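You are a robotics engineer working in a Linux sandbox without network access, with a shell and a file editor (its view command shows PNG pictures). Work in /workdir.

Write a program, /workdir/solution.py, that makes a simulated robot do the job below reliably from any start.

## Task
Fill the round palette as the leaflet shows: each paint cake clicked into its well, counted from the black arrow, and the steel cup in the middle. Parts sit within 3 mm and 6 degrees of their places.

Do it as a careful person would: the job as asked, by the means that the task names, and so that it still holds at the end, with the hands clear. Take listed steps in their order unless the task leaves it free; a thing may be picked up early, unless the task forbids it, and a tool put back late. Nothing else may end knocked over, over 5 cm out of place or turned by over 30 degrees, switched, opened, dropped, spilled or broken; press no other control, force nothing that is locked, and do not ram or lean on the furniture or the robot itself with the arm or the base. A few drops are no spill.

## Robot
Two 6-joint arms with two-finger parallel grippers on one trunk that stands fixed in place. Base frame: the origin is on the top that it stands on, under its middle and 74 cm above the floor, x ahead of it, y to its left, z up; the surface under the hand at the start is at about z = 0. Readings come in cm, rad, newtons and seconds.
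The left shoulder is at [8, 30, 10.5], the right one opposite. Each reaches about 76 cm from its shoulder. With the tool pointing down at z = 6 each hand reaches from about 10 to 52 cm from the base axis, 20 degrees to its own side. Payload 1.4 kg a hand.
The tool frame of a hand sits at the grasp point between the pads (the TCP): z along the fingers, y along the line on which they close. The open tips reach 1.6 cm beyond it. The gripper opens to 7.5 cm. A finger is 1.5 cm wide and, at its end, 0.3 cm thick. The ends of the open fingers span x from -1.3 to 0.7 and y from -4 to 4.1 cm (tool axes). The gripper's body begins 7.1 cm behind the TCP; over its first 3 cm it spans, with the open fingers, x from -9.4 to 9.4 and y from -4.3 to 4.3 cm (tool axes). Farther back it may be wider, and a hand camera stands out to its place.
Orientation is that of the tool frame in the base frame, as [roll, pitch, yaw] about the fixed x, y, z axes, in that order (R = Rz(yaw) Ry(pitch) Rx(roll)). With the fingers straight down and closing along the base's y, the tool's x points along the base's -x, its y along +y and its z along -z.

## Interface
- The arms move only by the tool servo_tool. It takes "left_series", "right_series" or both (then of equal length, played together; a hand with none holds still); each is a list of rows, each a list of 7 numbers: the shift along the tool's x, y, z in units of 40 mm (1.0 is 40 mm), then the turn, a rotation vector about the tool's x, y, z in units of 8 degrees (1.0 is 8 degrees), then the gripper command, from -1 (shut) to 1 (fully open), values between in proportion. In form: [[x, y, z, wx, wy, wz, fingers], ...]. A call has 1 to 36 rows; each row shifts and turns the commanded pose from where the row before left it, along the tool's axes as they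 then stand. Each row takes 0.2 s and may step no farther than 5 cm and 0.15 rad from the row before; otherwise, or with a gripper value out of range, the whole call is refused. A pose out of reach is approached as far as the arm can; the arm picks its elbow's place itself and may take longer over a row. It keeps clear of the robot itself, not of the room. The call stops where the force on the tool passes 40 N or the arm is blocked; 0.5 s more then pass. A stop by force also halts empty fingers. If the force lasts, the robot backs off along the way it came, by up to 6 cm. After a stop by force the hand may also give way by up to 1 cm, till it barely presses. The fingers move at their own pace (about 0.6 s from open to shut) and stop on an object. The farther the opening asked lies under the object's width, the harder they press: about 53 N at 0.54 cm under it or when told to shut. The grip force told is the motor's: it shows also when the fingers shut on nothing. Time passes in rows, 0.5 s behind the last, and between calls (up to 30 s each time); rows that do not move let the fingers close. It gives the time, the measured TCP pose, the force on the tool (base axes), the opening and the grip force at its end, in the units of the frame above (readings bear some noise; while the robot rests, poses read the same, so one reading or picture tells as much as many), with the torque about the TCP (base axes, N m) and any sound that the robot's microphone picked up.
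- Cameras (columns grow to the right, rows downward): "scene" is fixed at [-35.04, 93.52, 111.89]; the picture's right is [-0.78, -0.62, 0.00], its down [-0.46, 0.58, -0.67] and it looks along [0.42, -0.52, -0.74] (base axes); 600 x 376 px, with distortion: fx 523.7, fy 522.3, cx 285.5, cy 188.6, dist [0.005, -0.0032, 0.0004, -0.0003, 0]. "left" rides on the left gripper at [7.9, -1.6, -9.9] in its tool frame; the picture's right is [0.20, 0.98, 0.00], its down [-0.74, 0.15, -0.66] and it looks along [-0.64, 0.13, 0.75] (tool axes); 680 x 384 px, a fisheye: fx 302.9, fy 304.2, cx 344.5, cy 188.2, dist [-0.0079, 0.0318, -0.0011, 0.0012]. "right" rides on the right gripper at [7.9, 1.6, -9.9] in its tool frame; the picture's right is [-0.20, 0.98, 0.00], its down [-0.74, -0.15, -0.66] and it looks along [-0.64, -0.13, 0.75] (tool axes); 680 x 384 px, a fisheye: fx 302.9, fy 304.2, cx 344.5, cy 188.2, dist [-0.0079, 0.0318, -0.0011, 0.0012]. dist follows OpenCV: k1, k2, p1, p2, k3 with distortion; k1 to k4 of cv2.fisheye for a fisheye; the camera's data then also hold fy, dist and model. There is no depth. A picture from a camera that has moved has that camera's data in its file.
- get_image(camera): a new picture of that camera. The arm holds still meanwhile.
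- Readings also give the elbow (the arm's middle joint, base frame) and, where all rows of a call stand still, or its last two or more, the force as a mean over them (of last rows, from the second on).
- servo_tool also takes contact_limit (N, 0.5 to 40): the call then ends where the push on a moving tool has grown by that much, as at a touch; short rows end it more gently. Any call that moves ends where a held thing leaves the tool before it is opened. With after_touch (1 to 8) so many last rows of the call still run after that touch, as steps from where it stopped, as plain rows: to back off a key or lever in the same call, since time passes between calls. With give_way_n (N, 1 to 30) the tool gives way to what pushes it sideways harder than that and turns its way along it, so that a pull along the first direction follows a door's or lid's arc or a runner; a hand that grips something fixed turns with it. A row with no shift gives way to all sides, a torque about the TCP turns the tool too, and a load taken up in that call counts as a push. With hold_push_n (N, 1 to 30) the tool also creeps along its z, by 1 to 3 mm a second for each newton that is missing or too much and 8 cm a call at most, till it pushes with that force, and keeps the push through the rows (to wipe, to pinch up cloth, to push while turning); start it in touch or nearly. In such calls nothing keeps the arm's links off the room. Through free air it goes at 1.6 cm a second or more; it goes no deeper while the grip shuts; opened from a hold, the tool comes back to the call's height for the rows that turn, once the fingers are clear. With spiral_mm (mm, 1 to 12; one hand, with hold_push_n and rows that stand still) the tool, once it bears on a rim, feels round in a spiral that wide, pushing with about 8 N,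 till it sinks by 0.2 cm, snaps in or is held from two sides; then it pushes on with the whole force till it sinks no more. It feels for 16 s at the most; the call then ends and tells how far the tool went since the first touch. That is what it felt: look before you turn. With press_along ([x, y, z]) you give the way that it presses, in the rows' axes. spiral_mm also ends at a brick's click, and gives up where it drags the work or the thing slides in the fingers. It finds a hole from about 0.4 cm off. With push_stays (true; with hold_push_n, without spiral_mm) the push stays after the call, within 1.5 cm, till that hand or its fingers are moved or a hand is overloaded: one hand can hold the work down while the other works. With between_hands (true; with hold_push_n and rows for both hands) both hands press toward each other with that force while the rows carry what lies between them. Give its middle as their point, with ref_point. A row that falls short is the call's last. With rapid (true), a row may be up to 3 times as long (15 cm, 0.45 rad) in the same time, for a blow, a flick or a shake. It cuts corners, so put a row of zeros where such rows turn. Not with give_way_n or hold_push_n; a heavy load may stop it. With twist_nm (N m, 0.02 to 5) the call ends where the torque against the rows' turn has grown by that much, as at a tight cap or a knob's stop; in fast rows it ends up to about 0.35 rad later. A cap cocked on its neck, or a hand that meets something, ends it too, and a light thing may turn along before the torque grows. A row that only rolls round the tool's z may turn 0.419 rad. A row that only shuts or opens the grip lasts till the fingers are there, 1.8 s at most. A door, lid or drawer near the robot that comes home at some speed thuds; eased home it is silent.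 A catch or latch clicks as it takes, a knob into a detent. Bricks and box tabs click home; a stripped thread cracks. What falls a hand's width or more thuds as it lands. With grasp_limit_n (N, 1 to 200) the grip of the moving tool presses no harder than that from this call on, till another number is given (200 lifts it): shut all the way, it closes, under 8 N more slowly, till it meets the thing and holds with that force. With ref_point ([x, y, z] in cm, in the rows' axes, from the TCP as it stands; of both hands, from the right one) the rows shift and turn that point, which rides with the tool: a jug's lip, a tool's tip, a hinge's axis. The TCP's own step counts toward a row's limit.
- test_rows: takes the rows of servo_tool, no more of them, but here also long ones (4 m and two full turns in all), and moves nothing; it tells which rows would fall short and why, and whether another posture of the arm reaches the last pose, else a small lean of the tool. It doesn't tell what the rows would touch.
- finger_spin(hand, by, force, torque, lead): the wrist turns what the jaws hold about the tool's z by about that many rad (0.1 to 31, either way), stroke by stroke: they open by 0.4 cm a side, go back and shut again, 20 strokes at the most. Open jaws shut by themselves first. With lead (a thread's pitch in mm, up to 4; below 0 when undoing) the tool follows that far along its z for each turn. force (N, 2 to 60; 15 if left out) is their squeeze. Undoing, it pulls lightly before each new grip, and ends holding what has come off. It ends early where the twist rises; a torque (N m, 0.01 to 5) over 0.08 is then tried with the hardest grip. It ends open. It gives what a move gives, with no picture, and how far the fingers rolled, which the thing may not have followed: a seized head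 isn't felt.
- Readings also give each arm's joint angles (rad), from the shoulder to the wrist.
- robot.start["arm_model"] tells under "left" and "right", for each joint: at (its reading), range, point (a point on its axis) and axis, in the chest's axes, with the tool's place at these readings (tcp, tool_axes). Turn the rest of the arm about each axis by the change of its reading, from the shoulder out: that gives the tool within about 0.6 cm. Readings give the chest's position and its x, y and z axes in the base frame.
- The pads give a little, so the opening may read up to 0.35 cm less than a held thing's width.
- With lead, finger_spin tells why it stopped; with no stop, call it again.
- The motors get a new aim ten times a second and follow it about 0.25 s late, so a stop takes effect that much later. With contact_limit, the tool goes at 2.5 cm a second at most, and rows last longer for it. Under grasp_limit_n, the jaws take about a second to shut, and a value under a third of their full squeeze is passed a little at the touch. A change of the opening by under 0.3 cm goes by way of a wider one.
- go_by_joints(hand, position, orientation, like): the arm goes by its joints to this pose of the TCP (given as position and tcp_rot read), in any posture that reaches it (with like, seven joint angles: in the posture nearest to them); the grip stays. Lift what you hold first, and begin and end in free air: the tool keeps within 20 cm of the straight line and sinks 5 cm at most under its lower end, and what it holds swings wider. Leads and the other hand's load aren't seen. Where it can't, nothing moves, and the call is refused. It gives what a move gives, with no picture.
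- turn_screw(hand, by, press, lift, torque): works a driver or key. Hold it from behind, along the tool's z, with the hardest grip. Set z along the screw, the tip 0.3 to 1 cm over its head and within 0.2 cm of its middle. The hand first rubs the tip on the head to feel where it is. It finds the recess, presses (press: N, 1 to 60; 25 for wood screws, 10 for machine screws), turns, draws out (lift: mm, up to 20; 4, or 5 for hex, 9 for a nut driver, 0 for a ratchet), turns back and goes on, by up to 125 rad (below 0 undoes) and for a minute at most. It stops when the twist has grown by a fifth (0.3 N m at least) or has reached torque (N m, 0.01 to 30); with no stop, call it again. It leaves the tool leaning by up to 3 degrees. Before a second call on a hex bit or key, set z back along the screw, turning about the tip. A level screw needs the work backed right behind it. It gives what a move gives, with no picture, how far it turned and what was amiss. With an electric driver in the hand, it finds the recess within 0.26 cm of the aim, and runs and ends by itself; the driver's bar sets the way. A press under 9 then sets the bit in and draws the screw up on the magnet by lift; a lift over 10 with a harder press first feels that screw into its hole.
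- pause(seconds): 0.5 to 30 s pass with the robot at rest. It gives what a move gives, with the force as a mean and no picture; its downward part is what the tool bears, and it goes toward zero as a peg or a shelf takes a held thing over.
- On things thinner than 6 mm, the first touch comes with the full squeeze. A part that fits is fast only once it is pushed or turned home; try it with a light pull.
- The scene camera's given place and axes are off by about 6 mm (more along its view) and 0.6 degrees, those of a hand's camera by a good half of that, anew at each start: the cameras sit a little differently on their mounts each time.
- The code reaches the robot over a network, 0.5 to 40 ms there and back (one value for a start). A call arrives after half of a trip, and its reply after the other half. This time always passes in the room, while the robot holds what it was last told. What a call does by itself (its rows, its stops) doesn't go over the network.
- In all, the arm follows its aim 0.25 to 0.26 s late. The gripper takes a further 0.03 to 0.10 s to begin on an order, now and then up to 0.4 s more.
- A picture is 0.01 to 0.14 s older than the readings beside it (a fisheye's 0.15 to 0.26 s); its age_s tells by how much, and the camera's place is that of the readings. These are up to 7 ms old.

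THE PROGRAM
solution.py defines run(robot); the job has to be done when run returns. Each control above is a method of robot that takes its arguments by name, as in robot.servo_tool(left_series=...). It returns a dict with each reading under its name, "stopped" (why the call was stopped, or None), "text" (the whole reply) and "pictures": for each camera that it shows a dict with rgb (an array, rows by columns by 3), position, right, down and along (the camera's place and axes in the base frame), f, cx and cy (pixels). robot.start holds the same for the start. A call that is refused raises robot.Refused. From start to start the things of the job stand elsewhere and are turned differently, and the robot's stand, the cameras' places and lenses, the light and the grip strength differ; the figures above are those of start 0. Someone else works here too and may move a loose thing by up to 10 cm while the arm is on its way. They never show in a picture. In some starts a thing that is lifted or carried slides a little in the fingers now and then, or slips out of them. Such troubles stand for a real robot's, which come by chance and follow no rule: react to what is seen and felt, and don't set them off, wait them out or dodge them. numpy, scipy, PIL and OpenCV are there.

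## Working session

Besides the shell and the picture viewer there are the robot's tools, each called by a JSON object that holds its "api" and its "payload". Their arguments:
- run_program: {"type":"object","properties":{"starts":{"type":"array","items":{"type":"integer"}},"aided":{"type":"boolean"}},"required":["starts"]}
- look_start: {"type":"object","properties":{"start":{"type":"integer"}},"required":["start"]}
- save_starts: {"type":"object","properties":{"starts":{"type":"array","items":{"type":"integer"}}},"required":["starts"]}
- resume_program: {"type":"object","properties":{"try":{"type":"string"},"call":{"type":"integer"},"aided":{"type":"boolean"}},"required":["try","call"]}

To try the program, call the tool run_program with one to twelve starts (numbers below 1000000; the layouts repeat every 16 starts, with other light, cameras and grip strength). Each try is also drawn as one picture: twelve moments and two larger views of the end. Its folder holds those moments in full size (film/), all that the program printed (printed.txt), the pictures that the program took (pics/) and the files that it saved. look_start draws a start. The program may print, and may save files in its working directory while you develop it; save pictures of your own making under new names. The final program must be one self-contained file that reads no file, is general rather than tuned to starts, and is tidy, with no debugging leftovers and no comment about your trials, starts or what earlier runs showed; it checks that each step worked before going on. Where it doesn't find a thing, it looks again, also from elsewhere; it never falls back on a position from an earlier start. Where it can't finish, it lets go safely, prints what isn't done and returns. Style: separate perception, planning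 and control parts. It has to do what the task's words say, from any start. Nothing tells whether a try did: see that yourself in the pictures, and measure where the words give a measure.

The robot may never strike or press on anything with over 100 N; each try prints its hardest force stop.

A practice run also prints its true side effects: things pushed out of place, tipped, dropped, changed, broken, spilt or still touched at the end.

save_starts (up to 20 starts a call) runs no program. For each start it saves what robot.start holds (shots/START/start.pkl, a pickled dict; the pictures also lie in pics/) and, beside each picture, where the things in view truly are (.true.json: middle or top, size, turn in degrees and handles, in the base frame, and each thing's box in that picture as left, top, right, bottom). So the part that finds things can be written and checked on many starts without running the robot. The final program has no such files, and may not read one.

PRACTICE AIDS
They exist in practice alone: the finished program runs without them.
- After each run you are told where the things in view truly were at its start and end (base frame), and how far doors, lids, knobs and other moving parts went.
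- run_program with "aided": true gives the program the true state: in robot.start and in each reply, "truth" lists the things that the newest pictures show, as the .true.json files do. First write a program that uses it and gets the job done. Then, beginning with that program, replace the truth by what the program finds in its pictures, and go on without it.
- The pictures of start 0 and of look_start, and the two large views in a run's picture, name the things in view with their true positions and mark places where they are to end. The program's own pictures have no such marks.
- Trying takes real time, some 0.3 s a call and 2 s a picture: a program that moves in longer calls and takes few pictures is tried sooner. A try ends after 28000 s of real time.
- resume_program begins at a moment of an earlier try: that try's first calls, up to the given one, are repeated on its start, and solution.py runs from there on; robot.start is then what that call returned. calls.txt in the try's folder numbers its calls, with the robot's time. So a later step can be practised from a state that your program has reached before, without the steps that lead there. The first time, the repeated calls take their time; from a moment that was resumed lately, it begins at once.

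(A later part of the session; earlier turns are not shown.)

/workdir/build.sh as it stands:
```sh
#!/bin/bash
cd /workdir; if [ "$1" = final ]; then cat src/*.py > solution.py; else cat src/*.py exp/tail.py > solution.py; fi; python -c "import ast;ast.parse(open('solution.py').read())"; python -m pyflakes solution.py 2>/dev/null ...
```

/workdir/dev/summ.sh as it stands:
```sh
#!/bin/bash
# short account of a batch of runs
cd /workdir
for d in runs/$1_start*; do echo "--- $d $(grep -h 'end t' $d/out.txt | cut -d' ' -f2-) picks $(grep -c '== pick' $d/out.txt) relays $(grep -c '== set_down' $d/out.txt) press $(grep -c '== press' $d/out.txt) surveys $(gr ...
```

View /workdir/out/a.png

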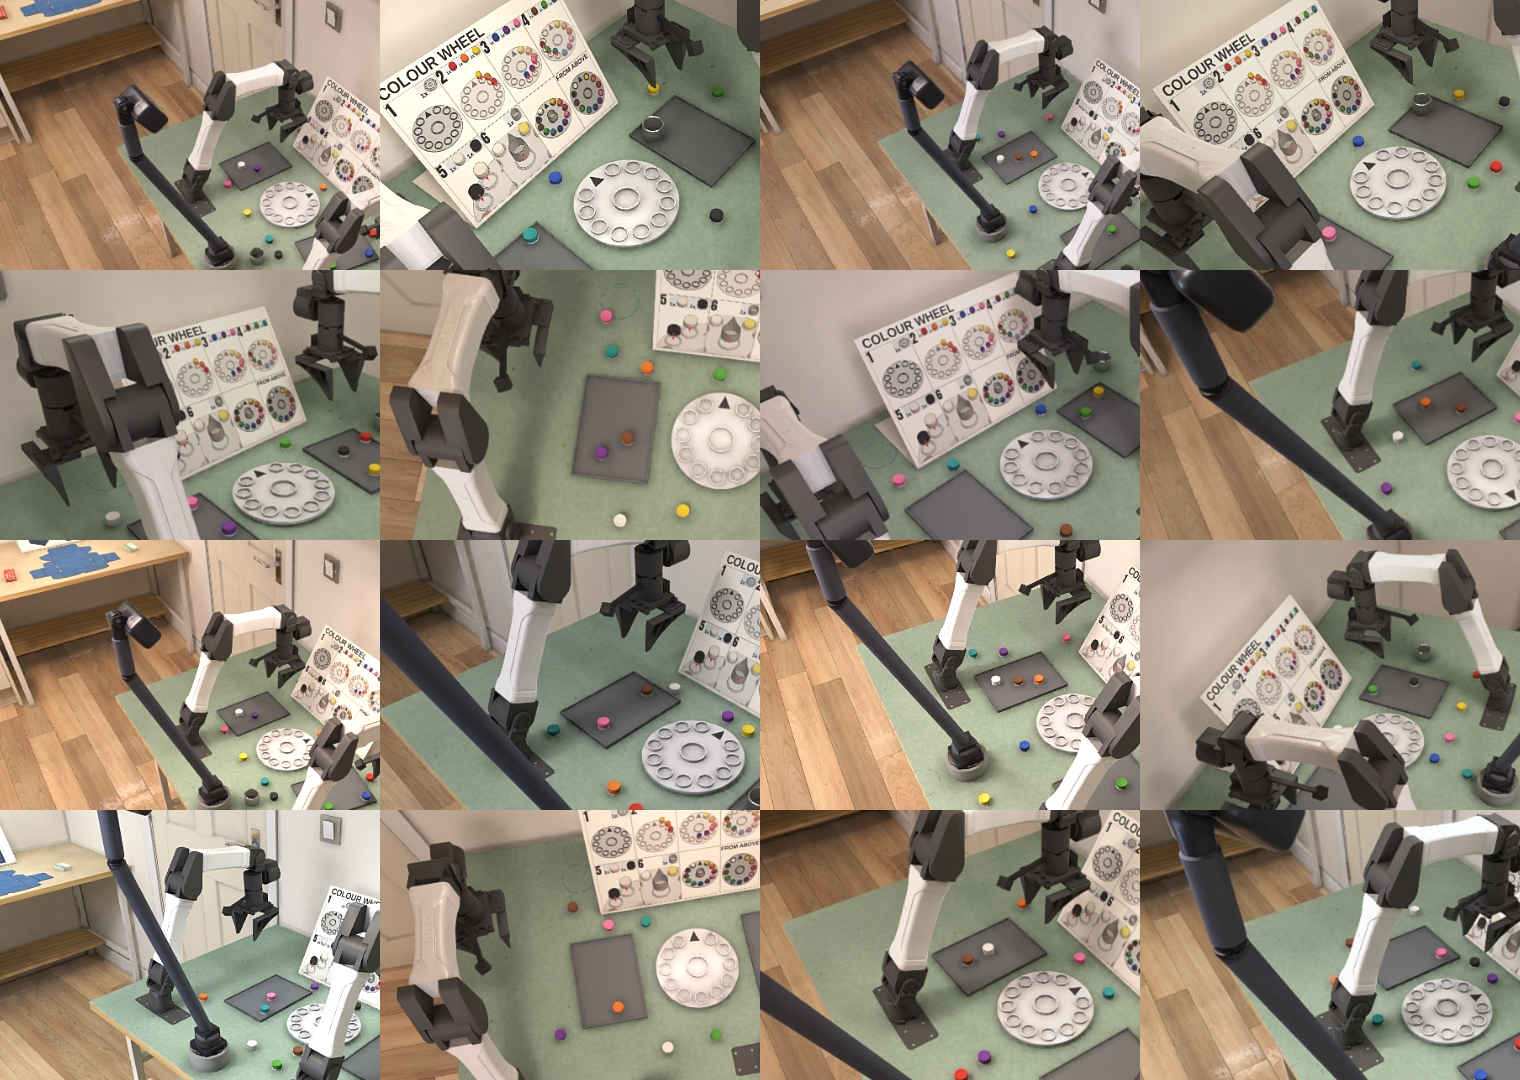

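{"api": "run_program", "payload": {"starts": [101,102,111,112,113,114,115,117,118,119,123,124]}}

```text
start 101: the program ran to its end; ended at 532 s after 376 calls; force stops 0; side effects: none; picture: runs/021_start101/film.png
truly, at the start (base frame, cm): round palette middle [31.8, -4.8, 1.0], turned -90.0 degrees; steel water cup middle [37.1, -42.1, 1.8], turned 129.0 degrees; yellow paint cake middle [24.2, -23.9, 1.5], turned 109.0 degrees; orange paint cake middle [8.5, 14.1, 0.9], turned -137.0 degrees; red paint cake middle [34.9, -33.1, 1.5], turned -48.0 degrees; pink paint cake middle [39.6, 11.9, 1.5], turned -75.0 degrees; purple paint cake middle [28.7, 10.9, 1.5], turned -105.0 degrees; blue paint cake middle [2.9, -18.1, 0.9], turned -94.0 degrees; teal paint cake middle [34.9, 21.1, 1.5], turned -126.0 degrees; green paint cake middle [45.7, -17.6, 0.9], turned 71.0 degrees; brown paint cake middle [51.2, 16.8, 0.9], turned -107.0 degrees; black paint cake middle [33.9, -24.6, 1.5], turned -58.0 degrees; white paint cake middle [45.8, 25.0, 0.9], turned -64.0 degrees; second cake board middle [30.4, -26.6, 0.5], turned -94.0 degrees; first cake board middle [31.5, 16.0, 0.5], turned -90.0 degrees; colour wheel leaflet middle [59.8, -8.3, 13.3], turned -87.0 degrees
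truly, at the end (base frame, cm): round palette middle [31.8, -4.8, 1.0], turned -90.0 degrees; steel water cup middle [31.9, -4.8, 3.0], turned -163.0 degrees; yellow paint cake middle [38.8, -8.8, 2.1], turned 135.0 degrees; orange paint cake middle [35.9, -11.7, 2.1], turned 156.0 degrees; red paint cake middle [31.9, -12.8, 2.1], turned -6.0 degrees; pink paint cake middle [27.9, -11.8, 2.1], turned -109.0 degrees; purple paint cake middle [24.9, -8.9, 2.1], turned -130.0 degrees; blue paint cake middle [23.8, -4.9, 2.1], turned 167.0 degrees; teal paint cake middle [24.9, -0.9, 2.1], turned -167.0 degrees; green paint cake middle [27.8, 2.1, 2.1], turned 110.0 degrees; brown paint cake middle [31.8, 3.2, 2.1], turned -91.0 degrees; black paint cake middle [35.8, 2.1, 2.1], turned -33.0 degrees; white paint cake middle [38.7, -0.8, 2.1], turned -99.0 degrees; second cake board middle [30.4, -26.6, 0.5], turned -94.0 degrees; first cake board middle [31.5, 16.0, 0.5], turned -90.0 degrees
blue: the hand cannot go down there
The palette is filled.

start 102: the program ran to its end; ended at 480 s after 349 calls; force stops 0; side effects: none; picture: runs/021_start102/film.png
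truly, at the start (base frame, cm): round palette middle [31.5, -11.0, 1.0], turned -90.0 degrees; steel water cup middle [37.1, -32.9, 2.4], turned -32.0 degrees; yellow paint cake middle [15.9, -4.9, 0.9], turned 90.0 degrees; orange paint cake middle [45.3, 6.2, 0.9], turned 47.0 degrees; red paint cake middle [14.0, -38.2, 0.9], turned -35.0 degrees; pink paint cake middle [55.9, 16.5, 0.9], turned 125.0 degrees; purple paint cake middle [25.6, 13.2, 1.5], turned 61.0 degrees; blue paint cake middle [36.4, -47.7, 0.9], turned 151.0 degrees; teal paint cake middle [48.0, 14.2, 0.9], turned 25.0 degrees; green paint cake middle [45.7, -9.4, 0.9], turned 142.0 degrees; brown paint cake middle [29.4, 8.3, 1.5], turned 38.0 degrees; black paint cake middle [44.3, -39.7, 0.9], turned -102.0 degrees; second cake board middle [31.5, -33.0, 0.5], turned -90.0 degrees; first cake board middle [31.5, 11.0, 0.5], turned -90.0 degrees; colour wheel leaflet middle [59.3, -15.4, 13.3], turned -90.0 degrees
truly, at the end (base frame, cm): round palette middle [31.5, -11.0, 1.0], turned -90.0 degrees; steel water cup middle [31.6, -11.0, 3.0], turned 11.0 degrees; yellow paint cake middle [38.4, -15.0, 2.1], turned 46.0 degrees; orange paint cake middle [35.5, -17.9, 2.1], turned 32.0 degrees; red paint cake middle [31.5, -19.0, 2.1], turned -21.0 degrees; pink paint cake middle [27.5, -17.9, 2.1], turned 74.0 degrees; purple paint cake middle [24.6, -15.0, 2.1], turned 33.0 degrees; blue paint cake middle [23.5, -11.0, 2.1], turned -119.0 degrees; teal paint cake middle [24.6, -7.0, 2.1], turned -6.0 degrees; green paint cake middle [27.5, -4.1, 2.1], turned 176.0 degrees; brown paint cake middle [31.5, -3.0, 2.1], turned 27.0 degrees; black paint cake middle [35.5, -4.1, 2.1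], turned -45.0 degrees; white paint cake middle [38.4, -7.0, 2.1], turned 99.0 degrees; second cake board middle [31.5, -33.0, 0.5], turned -90.0 degrees; first cake board middle [31.5, 11.0, 0.5], turned -90.0 degrees
truly, parts that move: light switch rocker turns from -7 (shut) to 7 (open) degrees: 7 at the start, 7 to 7 on the way, 7 at the end
orange: it does not show under the hand as expected
white: it did not enter its well
The palette is filled.

start 111: the program ran to its end; ended at 467 s after 340 calls; force stops 0; side effects: none; picture: runs/021_start111/film.png
truly, at the start (base frame, cm): round palette middle [31.5, 14.0, 1.0], turned -90.0 degrees; steel water cup middle [50.4, -18.7, 1.8], turned -32.0 degrees; yellow paint cake middle [8.3, 3.3, 0.9], turned 55.0 degrees; orange paint cake middle [45.7, 45.8, 0.9], turned -145.0 degrees; red paint cake middle [8.3, 8.4, 0.9], turned 3.0 degrees; pink paint cake middle [46.1, 21.5, 0.9], turned -166.0 degrees; purple paint cake middle [14.1, 9.7, 0.9], turned 99.0 degrees; blue paint cake middle [8.0, -7.9, 0.9], turned -105.0 degrees; teal paint cake middle [44.9, 9.4, 0.9], turned 179.0 degrees; green paint cake middle [27.3, -13.3, 1.5], turned -13.0 degrees; brown paint cake middle [24.2, 35.1, 1.5], turned -128.0 degrees; black paint cake middle [45.3, -3.6, 0.9], turned 124.0 degrees; white paint cake middle [29.9, 35.5, 1.5], turned -143.0 degrees; first cake board middle [29.7, 34.9, 0.5], turned -87.0 degrees; colour wheel leaflet middle [59.7, 15.2, 13.3], turned -89.0 degrees; second cake board middle [31.5, -8.0, 0.5], turned -90.0 degrees
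truly, at the end (base frame, cm): round palette middle [31.5, 14.0, 1.0], turned -90.0 degrees; steel water cup middle [31.5, 14.0, 3.0], turned 14.0 degrees; yellow paint cake middle [38.4, 10.0, 2.1], turned 167.0 degrees; orange paint cake middle [35.5, 7.1, 2.1], turned 155.0 degrees; red paint cake middle [31.5, 6.0, 2.1], turned -29.0 degrees; pink paint cake middle [27.5, 7.1, 2.1], turned 159.0 degrees; purple paint cake middle [24.6, 10.0, 2.1], turned 121.0 degrees; blue paint cake middle [23.5, 14.0, 2.1], turned -59.0 degrees; teal paint cake middle [24.6, 18.0, 2.1], turned 163.0 degrees; green paint cake middle [27.5, 20.9, 2.1], turned 42.0 degrees; brown paint cake middle [31.5, 22.0, 2.1], turned -173.0 degrees; black paint cake middle [35.5, 20.9, 2.1], turned 148.0 degrees; white paint cake middle [38.4, 18.0, 2.1], turned -176.0 degrees; first cake board middle [29.7, 34.9, 0.5], turned -87.0 degrees; second cake board middle [31.5, -8.0, 0.5], turned -90.0 degrees
truly, parts that move: light switch rocker turns from -7 (shut) to 7 (open) degrees: 7 at the start, 7 to 7 on the way, 7 at the end
The palette is filled.

start 112: the program ran to its end; ended at 449 s after 368 calls; force stops 0; side effects: none; picture: runs/021_start112/film.png
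truly, at the start (base frame, cm): round palette middle [28.4, 24.4, 1.0], turned -95.0 degrees; steel water cup middle [34.6, -13.5, 1.8], turned -100.0 degrees; yellow paint cake middle [52.5, -6.6, 0.9], turned 93.0 degrees; orange paint cake middle [11.8, 46.9, 0.9], turned -144.0 degrees; red paint cake middle [34.8, 6.7, 1.5], turned 151.0 degrees; pink paint cake middle [38.5, 40.9, 1.5], turned -145.0 degrees; purple paint cake middle [43.5, 26.7, 0.9], turned 114.0 degrees; blue paint cake middle [22.5, 4.8, 1.5], turned -11.0 degrees; teal paint cake middle [13.6, 30.2, 0.9], turned 113.0 degrees; green paint cake middle [12.3, 2.1, 0.9], turned 110.0 degrees; brown paint cake middle [21.8, 58.2, 0.9], turned 144.0 degrees; black paint cake middle [43.8, 33.9, 0.9], turned 19.0 degrees; white paint cake middle [43.8, 61.3, 0.9], turned 179.0 degrees; colour wheel leaflet middle [58.5, 24.7, 13.3], turned -90.0 degrees; first cake board middle [31.5, 46.0, 0.5], turned -90.0 degrees; second cake board middle [31.5, 2.0, 0.5], turned -90.0 degrees
truly, at the end (base frame, cm): round palette middle [28.4, 24.4, 1.0], turned -95.0 degrees; steel water cup middle [28.4, 24.4, 3.0], turned -59.0 degrees; yellow paint cake middle [35.0, 19.8, 2.1], turned 177.0 degrees; orange paint cake middle [31.8, 17.1, 2.1], turned 118.0 degrees; red paint cake middle [27.7, 16.4, 2.1], turned 159.0 degrees; pink paint cake middle [23.8, 17.8, 2.1], turned 162.0 degrees; purple paint cake middle [21.2, 21.0, 2.1], turned 101.0 degrees; blue paint cake middle [20.5, 25.1, 2.1], turned -6.0 degrees; teal paint cake middle [21.9, 29.0, 2.1], turned 74.0 degrees; green paint cake middle [25.1, 31.6, 2.1], turned -168.0 degrees; brown paint cake middle [29.2, 32.4, 2.1], turned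 90.0 degrees; black paint cake middle [33.0, 30.9, 2.1], turned 15.0 degrees; white paint cake middle [35.7, 27.8, 2.1], turned 135.0 degrees; first cake board middle [31.5, 46.0, 0.5], turned -90.0 degrees
truly, parts that move: light switch rocker turns from -7 (shut) to 7 (open) degrees: 7 at the start, 7 to 7 on the way, 7 at the end
yellow: it does not show under the hand as expected
The palette is filled.

start 113: the program ran to its end; ended at 438 s after 338 calls; force stops 0; side effects: none; picture: runs/021_start113/film.png
truly, at the start (base frame, cm): round palette middle [34.2, -16.9, 1.0], turned -93.0 degrees; steel water cup middle [28.3, -37.7, 2.4], turned 18.0 degrees; yellow paint cake middle [44.4, -38.4, 0.9], turned -54.0 degrees; orange paint cake middle [10.6, -16.5, 0.9], turned -92.0 degrees; pink paint cake middle [28.4, 3.6, 1.5], turned 138.0 degrees; purple paint cake middle [35.7, 8.1, 1.5], turned 130.0 degrees; blue paint cake middle [37.0, -42.6, 1.5], turned 104.0 degrees; teal paint cake middle [51.5, 13.3, 0.9], turned 87.0 degrees; green paint cake middle [11.7, -10.1, 0.9], turned 132.0 degrees; brown paint cake middle [39.2, 0.2, 1.5], turned 88.0 degrees; black paint cake middle [13.5, -23.9, 0.9], turned 87.0 degrees; white paint cake middle [13.7, 10.9, 0.9], turned -178.0 degrees; second cake board middle [30.4, -40.2, 0.5], turned -84.0 degrees; colour wheel leaflet middle [57.3, -13.3, 13.3], turned -90.0 degrees; first cake board middle [30.7, 4.8, 0.5], turned -95.0 degrees
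truly, at the end (base frame, cm): round palette middle [34.2, -16.9, 1.0], turned -93.0 degrees; steel water cup middle [34.1, -16.9, 3.0], turned 60.0 degrees; yellow paint cake middle [40.9, -21.3, 2.1], turned -17.0 degrees; orange paint cake middle [37.9, -24.0, 2.1], turned -124.0 degrees; red paint cake middle [33.8, -24.9, 2.1], turned -66.0 degrees; pink paint cake middle [29.9, -23.6, 2.1], turned 98.0 degrees; purple paint cake middle [27.1, -20.5, 2.1], turned 79.0 degrees; blue paint cake middle [26.2, -16.5, 2.1], turned 169.0 degrees; teal paint cake middle [27.5, -12.6, 2.1], turned 79.0 degrees; green paint cake middle [30.6, -9.8, 2.1], turned 99.0 degrees; brown paint cake middle [34.6, -8.9, 2.1], turned 82.0 degrees; black paint cake middle [38.6, -10.2, 2.1], turned 117.0 degrees; white paint cake middle [41.3, -13.3, 2.1], turned 115.0 degrees; second cake board middle [30.4, -40.2, 0.5], turned -84.0 degrees; first cake board middle [30.7, 4.8, 0.5], turned -95.0 degrees
The palette is filled.

start 114: the program ran to its end; ended at 482 s after 352 calls; force stops 0; side effects: none; picture: runs/021_start114/film.png
truly, at the start (base frame, cm): round palette middle [31.2, -6.6, 1.0], turned -88.0 degrees; steel water cup middle [38.4, -23.3, 2.4], turned 134.0 degrees; yellow paint cake middle [47.4, -34.2, 0.9], turned -124.0 degrees; orange paint cake middle [33.2, 17.1, 1.5], turned -97.0 degrees; red paint cake middle [21.7, -44.4, 0.9], turned -27.0 degrees; pink paint cake middle [12.3, 6.0, 0.9], turned -132.0 degrees; purple paint cake middle [49.6, 27.2, 0.9], turned 138.0 degrees; blue paint cake middle [46.0, -1.8, 0.9], turned 5.0 degrees; teal paint cake middle [39.4, 10.8, 1.5], turned 141.0 degrees; green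 paint cake middle [35.2, -42.5, 0.9], turned -57.0 degrees; brown paint cake middle [13.6, 11.8, 0.9], turned 68.0 degrees; black paint cake middle [15.5, -14.7, 0.9], turned -37.0 degrees; white paint cake middle [22.1, 18.6, 1.5], turned -108.0 degrees; second cake board middle [31.5, -28.0, 0.5], turned -90.0 degrees; first cake board middle [30.7, 16.0, 0.5], turned -92.0 degrees; colour wheel leaflet middle [59.7, -4.7, 13.3], turned -87.0 degrees
truly, at the end (base frame, cm): round palette middle [31.3, -6.6, 1.0], turned -88.0 degrees; steel water cup middle [31.3, -6.5, 3.0], turned 166.0 degrees; yellow paint cake middle [38.3, -10.3, 2.1], turned -87.0 degrees; orange paint cake middle [35.5, -13.4, 2.1], turned -127.0 degrees; red paint cake middle [31.5, -14.6, 2.1], turned 47.0 degrees; pink paint cake middle [27.5, -13.6, 2.1], turned 173.0 degrees; purple paint cake middle [24.5, -10.8, 2.1], turned 125.0 degrees; blue paint cake middle [23.3, -6.8, 2.1], turned 20.0 degrees; teal paint cake middle [24.2, -2.8, 2.1], turned 97.0 degrees; green paint cake middle [27.0, 0.2, 2.1], turned 22.0 degrees; brown paint cake middle [31.0, 1.4, 2.1], turned 39.0 degrees; black paint cake middle [35.0, 0.5, 2.1], turned -4.0 degrees; white paint cake middle [38.0, -2.3, 2.1], turned -119.0 degrees; second cake board middle [31.5, -28.0, 0.5], turned -90.0 degrees; first cake board middle [30.7, 16.0, 0.5], turned -92.0 degrees
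purple: it does not show under the hand as expected
The palette is filled.

start 115: the program ran to its end; ended at 465 s after 334 calls; force stops 0; side effects: none; picture: runs/021_start115/film.png
truly, at the start (base frame, cm): round palette middle [35.4, -2.1, 1.0], turned -87.0 degrees; steel water cup middle [37.4, -20.5, 2.4], turned -119.0 degrees; yellow paint cake middle [22.3, -29.1, 1.5], turned -22.0 degrees; orange paint cake middle [42.5, 34.4, 0.9], turned 151.0 degrees; red paint cake middle [27.1, -27.9, 1.5], turned 25.0 degrees; pink paint cake middle [34.5, 37.6, 0.9], turned 65.0 degrees; purple paint cake middle [37.3, 32.1, 0.9], turned -175.0 degrees; blue paint cake middle [5.9, -13.4, 0.9], turned 91.0 degrees; teal paint cake middle [20.9, -0.3, 0.9], turned 130.0 degrees; green paint cake middle [14.5, -0.9, 0.9], turned 45.0 degrees; brown paint cake middle [14.2, 24.8, 0.9], turned 97.0 degrees; black paint cake middle [36.7, -28.5, 1.5], turned -151.0 degrees; white paint cake middle [25.6, 16.2, 1.5], turned 63.0 degrees; second cake board middle [31.5, -23.0, 0.5], turned -90.0 degrees; first cake board middle [31.5, 21.0, 0.5], turned -90.0 degrees; colour wheel leaflet middle [58.9, 2.7, 13.3], turned -89.0 degrees
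truly, at the end (base frame, cm): round palette middle [35.4, -2.1, 1.0], turned -87.0 degrees; steel water cup middle [35.5, -2.0, 3.0], turned -91.0 degrees; yellow paint cake middle [42.6, -5.6, 2.1], turned 44.0 degrees; orange paint cake middle [39.8, -8.7, 2.1], turned 61.0 degrees; red paint cake middle [35.9, -10.0, 2.1], turned 53.0 degrees; pink paint cake middle [31.8, -9.2, 2.1], turned -7.0 degrees; purple paint cake middle [28.7, -6.5, 2.1], turned 123.0 degrees; blue paint cake middle [27.4, -2.5, 2.1], turned 84.0 degrees; teal paint cake middle [28.2, 1.5, 2.1], turned 120.0 degrees; green paint cake middle [31.0, 4.6, 2.1], turned 24.0 degrees; brown paint cake middle [34.9, 5.9, 2.1], turned 100.0 degrees; black paint cake middle [39.0, 5.1, 2.1], turned -117.0 degrees; white paint cake middle [42.1, 2.3, 2.1], turned 60.0 degrees; second cake board middle [31.5, -23.0, 0.5], turned -90.0 degrees; first cake board middle [31.5, 21.0, 0.5], turned -90.0 degrees
The palette is filled.

start 117: the program ran to its end; ended at 520 s after 352 calls; force stops 0; side effects: none; picture: runs/021_start117/film.png
truly, at the start (base frame, cm): round palette middle [31.8, -4.8, 1.0], turned -90.0 degrees; steel water cup middle [37.1, -42.1, 1.8], turned 129.0 degrees; yellow paint cake middle [24.2, -23.9, 1.5], turned 109.0 degrees; orange paint cake middle [8.5, 14.1, 0.9], turned -137.0 degrees; red paint cake middle [34.9, -33.1, 1.5], turned -48.0 degrees; pink paint cake middle [39.6, 11.9, 1.5], turned -75.0 degrees; purple paint cake middle [28.7, 10.9, 1.5], turned -105.0 degrees; blue paint cake middle [2.9, -18.1, 0.9], turned -94.0 degrees; teal paint cake middle [34.9, 21.1, 1.5], turned -126.0 degrees; green paint cake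 middle [45.7, -17.6, 0.9], turned 71.0 degrees; brown paint cake middle [51.2, 16.8, 0.9], turned -107.0 degrees; black paint cake middle [33.9, -24.6, 1.5], turned -58.0 degrees; white paint cake middle [45.8, 25.0, 0.9], turned -64.0 degrees; second cake board middle [30.4, -26.6, 0.5], turned -94.0 degrees; first cake board middle [31.5, 16.0, 0.5], turned -90.0 degrees; colour wheel leaflet middle [59.8, -8.3, 13.3], turned -87.0 degrees
truly, at the end (base frame, cm): round palette middle [31.8, -4.8, 1.0], turned -90.0 degrees; steel water cup middle [31.9, -4.8, 3.0], turned -162.0 degrees; yellow paint cake middle [38.8, -8.8, 2.1], turned 135.0 degrees; orange paint cake middle [35.9, -11.7, 2.1], turned 156.0 degrees; red paint cake middle [31.9, -12.8, 2.1], turned -7.0 degrees; pink paint cake middle [27.9, -11.8, 2.1], turned -109.0 degrees; purple paint cake middle [24.9, -8.9, 2.1], turned -130.0 degrees; blue paint cake middle [23.8, -4.9, 2.1], turned 168.0 degrees; teal paint cake middle [24.9, -0.9, 2.1], turned -166.0 degrees; green paint cake middle [27.8, 2.1, 2.1], turned 110.0 degrees; brown paint cake middle [31.8, 3.2, 2.1], turned -91.0 degrees; black paint cake middle [35.8, 2.1, 2.1], turned -33.0 degrees; white paint cake middle [38.7, -0.8, 2.1], turned -99.0 degrees; second cake board middle [30.4, -26.6, 0.5], turned -94.0 degrees; first cake board middle [31.5, 16.0, 0.5], turned -90.0 degrees
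blue: the hand cannot go down there
The palette is filled.

start 118: the program ran to its end; ended at 449 s after 321 calls; force stops 0; side effects: none; picture: runs/021_start118/film.png
truly, at the start (base frame, cm): round palette middle [31.5, -11.0, 1.0], turned -90.0 degrees; steel water cup middle [37.1, -32.9, 2.4], turned -32.0 degrees; yellow paint cake middle [15.9, -4.9, 0.9], turned 90.0 degrees; orange paint cake middle [45.3, 6.2, 0.9], turned 47.0 degrees; pink paint cake middle [55.9, 16.5, 0.9], turned 125.0 degrees; purple paint cake middle [25.6, 13.2, 1.5], turned 61.0 degrees; blue paint cake middle [36.4, -47.7, 0.9], turned 151.0 degrees; teal paint cake middle [48.0, 14.2, 0.9], turned 25.0 degrees; green paint cake middle [45.7, -9.4, 0.9], turned 142.0 degrees; brown paint cake middle [29.4, 8.3, 1.5], turned 38.0 degrees; black paint cake middle [44.3, -39.7, 0.9], turned -102.0 degrees; white paint cake middle [12.4, 7.4, 0.9], turned 74.0 degrees; second cake board middle [31.5, -33.0, 0.5], turned -90.0 degrees; first cake board middle [31.5, 11.0, 0.5], turned -90.0 degrees; colour wheel leaflet middle [59.3, -15.4, 13.3], turned -90.0 degrees
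truly, at the end (base frame, cm): round palette middle [31.5, -11.0, 1.0], turned -90.0 degrees; steel water cup middle [31.6, -11.0, 3.0], turned 10.0 degrees; yellow paint cake middle [38.4, -15.0, 2.1], turned 46.0 degrees; orange paint cake middle [35.5, -17.9, 2.1], turned 27.0 degrees; red paint cake middle [31.5, -19.0, 2.1], turned -21.0 degrees; pink paint cake middle [27.5, -17.9, 2.1], turned 75.0 degrees; purple paint cake middle [24.6, -15.0, 2.1], turned 33.0 degrees; blue paint cake middle [23.5, -11.0, 2.1], turned -117.0 degrees; teal paint cake middle [24.6, -7.0, 2.1], turned -18.0 degrees; green paint cake middle [27.5, -4.1, 2.1], turned 176.0 degrees; brown paint cake middle [31.5, -3.0, 2.1], turned 27.0 degrees; black paint cake middle [35.5, -4.1, 2.1], turned -45.0 degrees; white paint cake middle [38.4, -7.0, 2.1], turned 100.0 degrees; second cake board middle [31.5, -33.0, 0.5], turned -90.0 degrees; first cake board middle [31.5, 11.0, 0.5], turned -90.0 degrees
The palette is filled.

start 119: the program ran to its end; ended at 496 s after 361 calls; force stops 0; side effects: none; picture: runs/021_start119/film.png
truly, at the start (base frame, cm): round palette middle [31.5, -16.0, 1.0], turned -90.0 degrees; steel water cup middle [46.8, -51.6, 1.8], turned 147.0 degrees; yellow paint cake middle [39.3, -41.9, 1.5], turned 126.0 degrees; orange paint cake middle [34.0, 18.9, 0.9], turned 55.0 degrees; red paint cake middle [15.0, -32.3, 0.9], turned -79.0 degrees; pink paint cake middle [49.6, 10.4, 0.9], turned -14.0 degrees; purple paint cake middle [17.9, 11.0, 0.9], turned -164.0 degrees; blue paint cake middle [45.0, -27.2, 0.9], turned 8.0 degrees; teal paint cake middle [45.1, -0.7, 0.9], turned 78.0 degrees; green paint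 cake middle [36.3, -33.8, 1.5], turned -156.0 degrees; brown paint cake middle [15.4, -6.0, 0.9], turned 26.0 degrees; black paint cake middle [29.8, -53.5, 0.9], turned -125.0 degrees; white paint cake middle [20.0, 18.4, 0.9], turned -2.0 degrees; second cake board middle [31.5, -38.0, 0.5], turned -90.0 degrees; colour wheel leaflet middle [58.9, -15.9, 13.3], turned -92.0 degrees; first cake board middle [31.5, 6.0, 0.5], turned -90.0 degrees
truly, at the end (base frame, cm): round palette middle [31.5, -16.0, 1.0], turned -90.0 degrees; steel water cup middle [31.4, -16.0, 3.0], turned -157.0 degrees; yellow paint cake middle [38.4, -20.0, 2.1], turned 163.0 degrees; orange paint cake middle [35.5, -22.9, 2.1], turned -54.0 degrees; red paint cake middle [31.5, -24.0, 2.1], turned -19.0 degrees; pink paint cake middle [27.5, -22.9, 2.1], turned -105.0 degrees; purple paint cake middle [24.6, -20.0, 2.1], turned 128.0 degrees; blue paint cake middle [23.5, -16.0, 2.1], turned 63.0 degrees; teal paint cake middle [24.6, -12.0, 2.1], turned 50.0 degrees; green paint cake middle [27.5, -9.1, 2.1], turned -105.0 degrees; brown paint cake middle [31.5, -8.0, 2.1], turned 1.0 degrees; black paint cake middle [35.5, -9.1, 2.1], turned -48.0 degrees; white paint cake middle [38.4, -12.0, 2.1], turned -69.0 degrees; second cake board middle [31.5, -38.0, 0.5], turned -90.0 degrees; first cake board middle [31.5, 6.0, 0.5], turned -90.0 degrees
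truly, parts that move: light switch rocker turns from -7 (shut) to 7 (open) degrees: 7 at the start, 7 to 7 on the way, 7 at the end
The palette is filled.

start 123: the program ran to its end; ended at 462 s after 335 calls; force stops 0; side effects: none; picture: runs/021_start123/film.png
truly, at the start (base frame, cm): round palette middle [30.4, -0.7, 1.0], turned -87.0 degrees; steel water cup middle [22.8, -38.4, 1.8], turned -161.0 degrees; yellow paint cake middle [-0.6, -11.5, 0.9], turned -20.0 degrees; orange paint cake middle [29.2, 17.6, 1.5], turned -135.0 degrees; red paint cake middle [14.6, -35.8, 0.9], turned 34.0 degrees; pink paint cake middle [45.4, 30.3, 0.9], turned -57.0 degrees; purple paint cake middle [25.7, 33.5, 0.9], turned 119.0 degrees; blue paint cake middle [14.9, -1.7, 0.9], turned 60.0 degrees; teal paint cake middle [17.3, 37.3, 0.9], turned 149.0 degrees; green paint cake middle [29.9, -23.4, 1.5], turned 157.0 degrees; brown paint cake middle [23.9, 19.9, 1.5], turned -173.0 degrees; black paint cake middle [41.9, -18.2, 0.9], turned -100.0 degrees; white paint cake middle [18.3, 23.0, 1.5], turned -104.0 degrees; second cake board middle [26.5, -23.0, 0.5], turned -90.0 degrees; first cake board middle [25.0, 20.7, 0.5], turned -90.0 degrees; colour wheel leaflet middle [55.4, 2.5, 13.3], turned -90.0 degrees
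truly, at the end (base frame, cm): round palette middle [30.4, -0.7, 1.0], turned -87.0 degrees; steel water cup middle [30.5, -0.7, 3.0], turned -72.0 degrees; yellow paint cake middle [37.6, -4.3, 2.1], turned 66.0 degrees; orange paint cake middle [34.8, -7.4, 2.1], turned 178.0 degrees; red paint cake middle [30.8, -8.7, 2.1], turned 87.0 degrees; pink paint cake middle [26.8, -7.8, 2.1], turned -130.0 degrees; purple paint cake middle [23.7, -5.0, 2.1], turned 34.0 degrees; blue paint cake middle [22.4, -1.1, 2.1], turned 73.0 degrees; teal paint cake middle [23.3, 3.0, 2.1], turned 23.0 degrees; green paint cake middle [26.1, 6.0, 2.1], turned -156.0 degrees; brown paint cake middle [30.0, 7.3, 2.1], turned -175.0 degrees; black paint cake middle [34.1, 6.4, 2.1], turned -65.0 degrees; white paint cake middle [37.2, 3.7, 2.1], turned -79.0 degrees; second cake board middle [26.5, -23.0, 0.5], turned -90.0 degrees; first cake board middle [25.0, 20.7, 0.5], turned -90.0 degrees
white: it does not show under the hand as expected
The palette is filled.

start 124: the program ran to its end; ended at 528 s after 379 calls; force stops 0; side effects: none; picture: runs/021_start124/film.png
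truly, at the start (base frame, cm): round palette middle [31.5, -6.0, 1.0], turned -90.0 degrees; steel water cup middle [32.9, -43.1, 1.8], turned 8.0 degrees; yellow paint cake middle [15.6, -24.7, 0.9], turned 29.0 degrees; orange paint cake middle [25.7, 29.2, 0.9], turned 72.0 degrees; red paint cake middle [14.8, -39.4, 0.9], turned -61.0 degrees; pink paint cake middle [15.7, -12.4, 0.9], turned -38.0 degrees; purple paint cake middle [9.6, 16.2, 0.9], turned -6.0 degrees; blue paint cake middle [17.3, -4.3, 0.9], turned 143.0 degrees; teal paint cake middle [8.0, -2.1, 0.9], turned -71.0 degrees; green paint cake middle [41.7, -22.9, 1.5], turned -101.0 degrees; brown paint cake middle [16.9, 26.0, 0.9], turned 85.0 degrees; black paint cake middle [31.7, -30.0, 1.5], turned -63.0 degrees; white paint cake middle [45.1, -5.8, 0.9], turned 95.0 degrees; second cake board middle [33.3, -26.7, 0.5], turned -93.0 degrees; first cake board middle [34.6, 15.4, 0.5], turned -96.0 degrees; colour wheel leaflet middle [59.5, -5.7, 13.3], turned -89.0 degrees
truly, at the end (base frame, cm): round palette middle [31.5, -6.0, 1.0], turned -90.0 degrees; steel water cup middle [31.6, -6.0, 3.0], turned 79.0 degrees; yellow paint cake middle [38.4, -10.0, 2.1], turned 65.0 degrees; orange paint cake middle [35.5, -12.9, 2.1], turned 18.0 degrees; red paint cake middle [31.5, -14.0, 2.1], turned -35.0 degrees; pink paint cake middle [27.5, -12.9, 2.1], turned -73.0 degrees; purple paint cake middle [24.6, -10.0, 2.1], turned -23.0 degrees; blue paint cake middle [23.5, -6.0, 2.1], turned 151.0 degrees; teal paint cake middle [24.6, -2.0, 2.1], turned -79.0 degrees; green paint cake middle [27.5, 0.9, 2.1], turned -56.0 degrees; brown paint cake middle [31.5, 2.0, 2.1], turned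 130.0 degrees; black paint cake middle [35.5, 0.9, 2.1], turned -27.0 degrees; white paint cake middle [38.4, -2.0, 2.1], turned 69.0 degrees; second cake board middle [33.3, -26.7, 0.5], turned -93.0 degrees; first cake board middle [34.6, 15.4, 0.5], turned -96.0 degrees
brown: it does not show under the hand as expected
brown: it is not where it was seen
brown: the hand cannot go down there
The palette is filled.
```

```bash
cd /workdir && cp solution.py out/sol_021.py; dev/summ.sh 021 110 4 | grep -v SETBACK; for s in 101 117; do awk '/== pick blue/{f=1} /== pick teal/{f=0} f' runs/021_start$s/out.txt | grep -v "   pal\|  rel" | cut -c1-120 | head -14; echo; done; awk '/== pick brown/{f=1} /== insert/{f=0} f' runs/021_start124/out.txt | grep -v "   pal\|  rel" | cut -c1-120 | tail -12; grep "  call .* [0-9.]*  F" runs/021_*/out.txt | cut -c10-150 | grep -v "heard: snap'\]$"
```

```text
--- runs/021_start101 end t 531.6 clicked 11 seated 12 picks 13 relays 0 press 1 surveys 1
--- runs/021_start102 end t 480.2 clicked 11 seated 12 picks 13 relays 0 press 0 surveys 1
--- runs/021_start111 end t 467.2 clicked 11 seated 12 picks 12 relays 0 press 0 surveys 1
--- runs/021_start112 end t 449.3 clicked 11 seated 12 picks 14 relays 1 press 1 surveys 1
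--- runs/021_start113 end t 438.3 clicked 11 seated 12 picks 12 relays 0 press 1 surveys 1
--- runs/021_start114 end t 481.8 clicked 11 seated 12 picks 14 relays 1 press 0 surveys 1
--- runs/021_start115 end t 464.8 clicked 11 seated 12 picks 12 relays 0 press 0 surveys 1
--- runs/021_start117 end t 519.9 clicked 11 seated 12 picks 13 relays 0 press 0 surveys 1
--- runs/021_start118 end t 449.1 clicked 11 seated 12 picks 12 relays 0 press 0 surveys 1
--- runs/021_start119 end t 496.1 clicked 11 seated 12 picks 14 relays 2 press 0 surveys 1
--- runs/021_start123 end t 461.8 clicked 11 seated 12 picks 13 relays 0 press 0 surveys 1
--- runs/021_start124 end t 527.7 clicked 11 seated 12 picks 15 relays 0 press 1 surveys 2
151 == pick blue t 196.8 [  2.14 -18.11   0.3 ]
152    test left hand would fall short: row 9 (row 9: the arm would meet the robot's body; short by 1.6 cm and 0.0 rad; 
156   stand right lean -0.30 turn 0.58 cost 3.07 [0.  0.  6.5] err [0.14 0.17 0.21]
157   fit blue [  2.19 -17.41   0.51] [ 0. -0.  1.] 76 0.76 True
162   stand left lean 0.45 turn 0.81 cost 1.78 [0.  0.  6.5] err [-0.58 -0.    0.33]
163   fit blue [  2.3  -18.11   0.82] [-0.  0.  1.] 83 0.82 True
164    test left hand would fall short: row 1 (row 1: the arm would meet the robot's body; short by 1.1 cm and 0.0 rad; 
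164 !! SETBACK the hand cannot go down there
165 == pick blue t 232.1 [  2.3  -18.11   0.82]
170   stand right lean -0.30 turn 0.58 cost 3.25 [0.  0.  6.5] err [0.02 0.11 0.22]
171   fit blue [  2.22 -17.44   0.51] [ 0. -0.  1.] 76 0.76 True
172    test right hand would fall short: row 3 (row 3: the arm would meet the robot's body; short by 0.5 cm and 0.0 rad;
174   stand right lean -0.15 turn 0.78 cost 2.47 [0.  0.  6.5] err [ 0.14 -0.1   0.12]
175   fit blue [  2.18 -17.45   0.49] [ 0. -0.  1.] 80 0.70 True

142 == pick blue t 192.2 [  2.07 -18.11   0.3 ]
143    test left hand would fall short: row 9 (row 9: the arm would meet the robot's body; short by 1.3 cm and 0.0 rad; 
147   stand right lean -0.30 turn 0.58 cost 2.94 [0.  0.  6.5] err [-0.1   0.22  0.21]
148   fit blue [  2.2  -17.48   0.54] [ 0. -0.  1.] 76 0.75 True
153   stand left lean 0.45 turn 0.81 cost 1.84 [0.  0.  6.5] err [-0.48  0.16 -0.11]
154   fit blue [  2.12 -18.24   0.73] [-0.  0.  1.] 84 0.70 True
155    test left hand would fall short: row 1 (row 1: the arm would meet the robot's body; short by 1.3 cm and 0.0 rad; 
155 !! SETBACK the hand cannot go down there
156 == pick blue t 228.8 [  2.12 -18.24   0.73]
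161   stand right lean -0.30 turn 0.58 cost 3.10 [0.  0.  6.5] err [-0.05  0.3   0.27]
162   fit blue [  2.19 -17.48   0.48] [ 0. -0.  1.] 76 0.71 True
163    test right hand would fall short: row 3 (row 3: the arm would meet the robot's body; short by 0.7 cm and 0.0 rad;
165   stand right lean -0.15 turn 0.78 cost 2.47 [0.  0.  6.5] err [ 0.19 -0.18 -0.1 ]
166   fit blue [  2.25 -17.56   0.56] [ 0. -0.  1.] 80 0.74 True

259 == pick brown t 352.5 [11.98 20.65  0.3 ]
261    test left hand would fall short: row 15, 16 (row 15: the arm would meet the robot's body; short by 1.7 cm and 0.0
263   stand left lean 0.00 turn 0.59 cost 1.05 [0.  0.  6.5] err [-0.15 -0.17  0.  ]
264   fit brown [11.91 20.5   0.32] [-0.  0.  1.] 80 0.72 True
265    test left hand would fall short: row 1 (row 1: the arm would meet the robot's body; short by 4.6 cm and 0.0 rad; 
265 !! SETBACK the hand cannot go down there
266 == pick brown t 373.1 [11.91 20.5   0.32]
267    test left hand would fall short: row 2, 3, 4, 5 (row 2: the arm would meet the robot's body; short by 0.0 cm and 
268    test left hand would fall short: row 2, 3, 4, 5 (row 2: the arm would meet the robot's body; short by 0.1 cm and 
270   stand left lean -0.30 turn 0.77 cost 2.89 [0.  0.  6.5] err [ 0.01  0.06 -0.09]
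271   fit brown [11.86 20.46  0.58] [ 0. -0.  1.] 74 0.64 True
274   fit brown [11.92 20.36  0.36] [-0. -0.  1.] 74 0.65 True
start102/out.txt:83    call left t 115.7  F [-5.2, 10.5, 8.3] w 2.44 []
start119/out.txt:231    call left t 321.1  F [0.5, -2.3, 14.2] w 2.42 []
```

```bash
cd /workdir && ./build.sh final && python dev/lint.py; wc -l solution.py; python -c "import ast;ast.parse(open('solution.py').read());print('ok')"; grep -n "open(\|imwrite\|\.save(\|np.load\|pickle\|truth" solution.py; cp solution.py out/sol_final1.py
```

```text
1935 solution.py
unused globals ['_']
unused methods/attrs {'__init__'} set()
blank runs 0
1935 solution.py
ok
```

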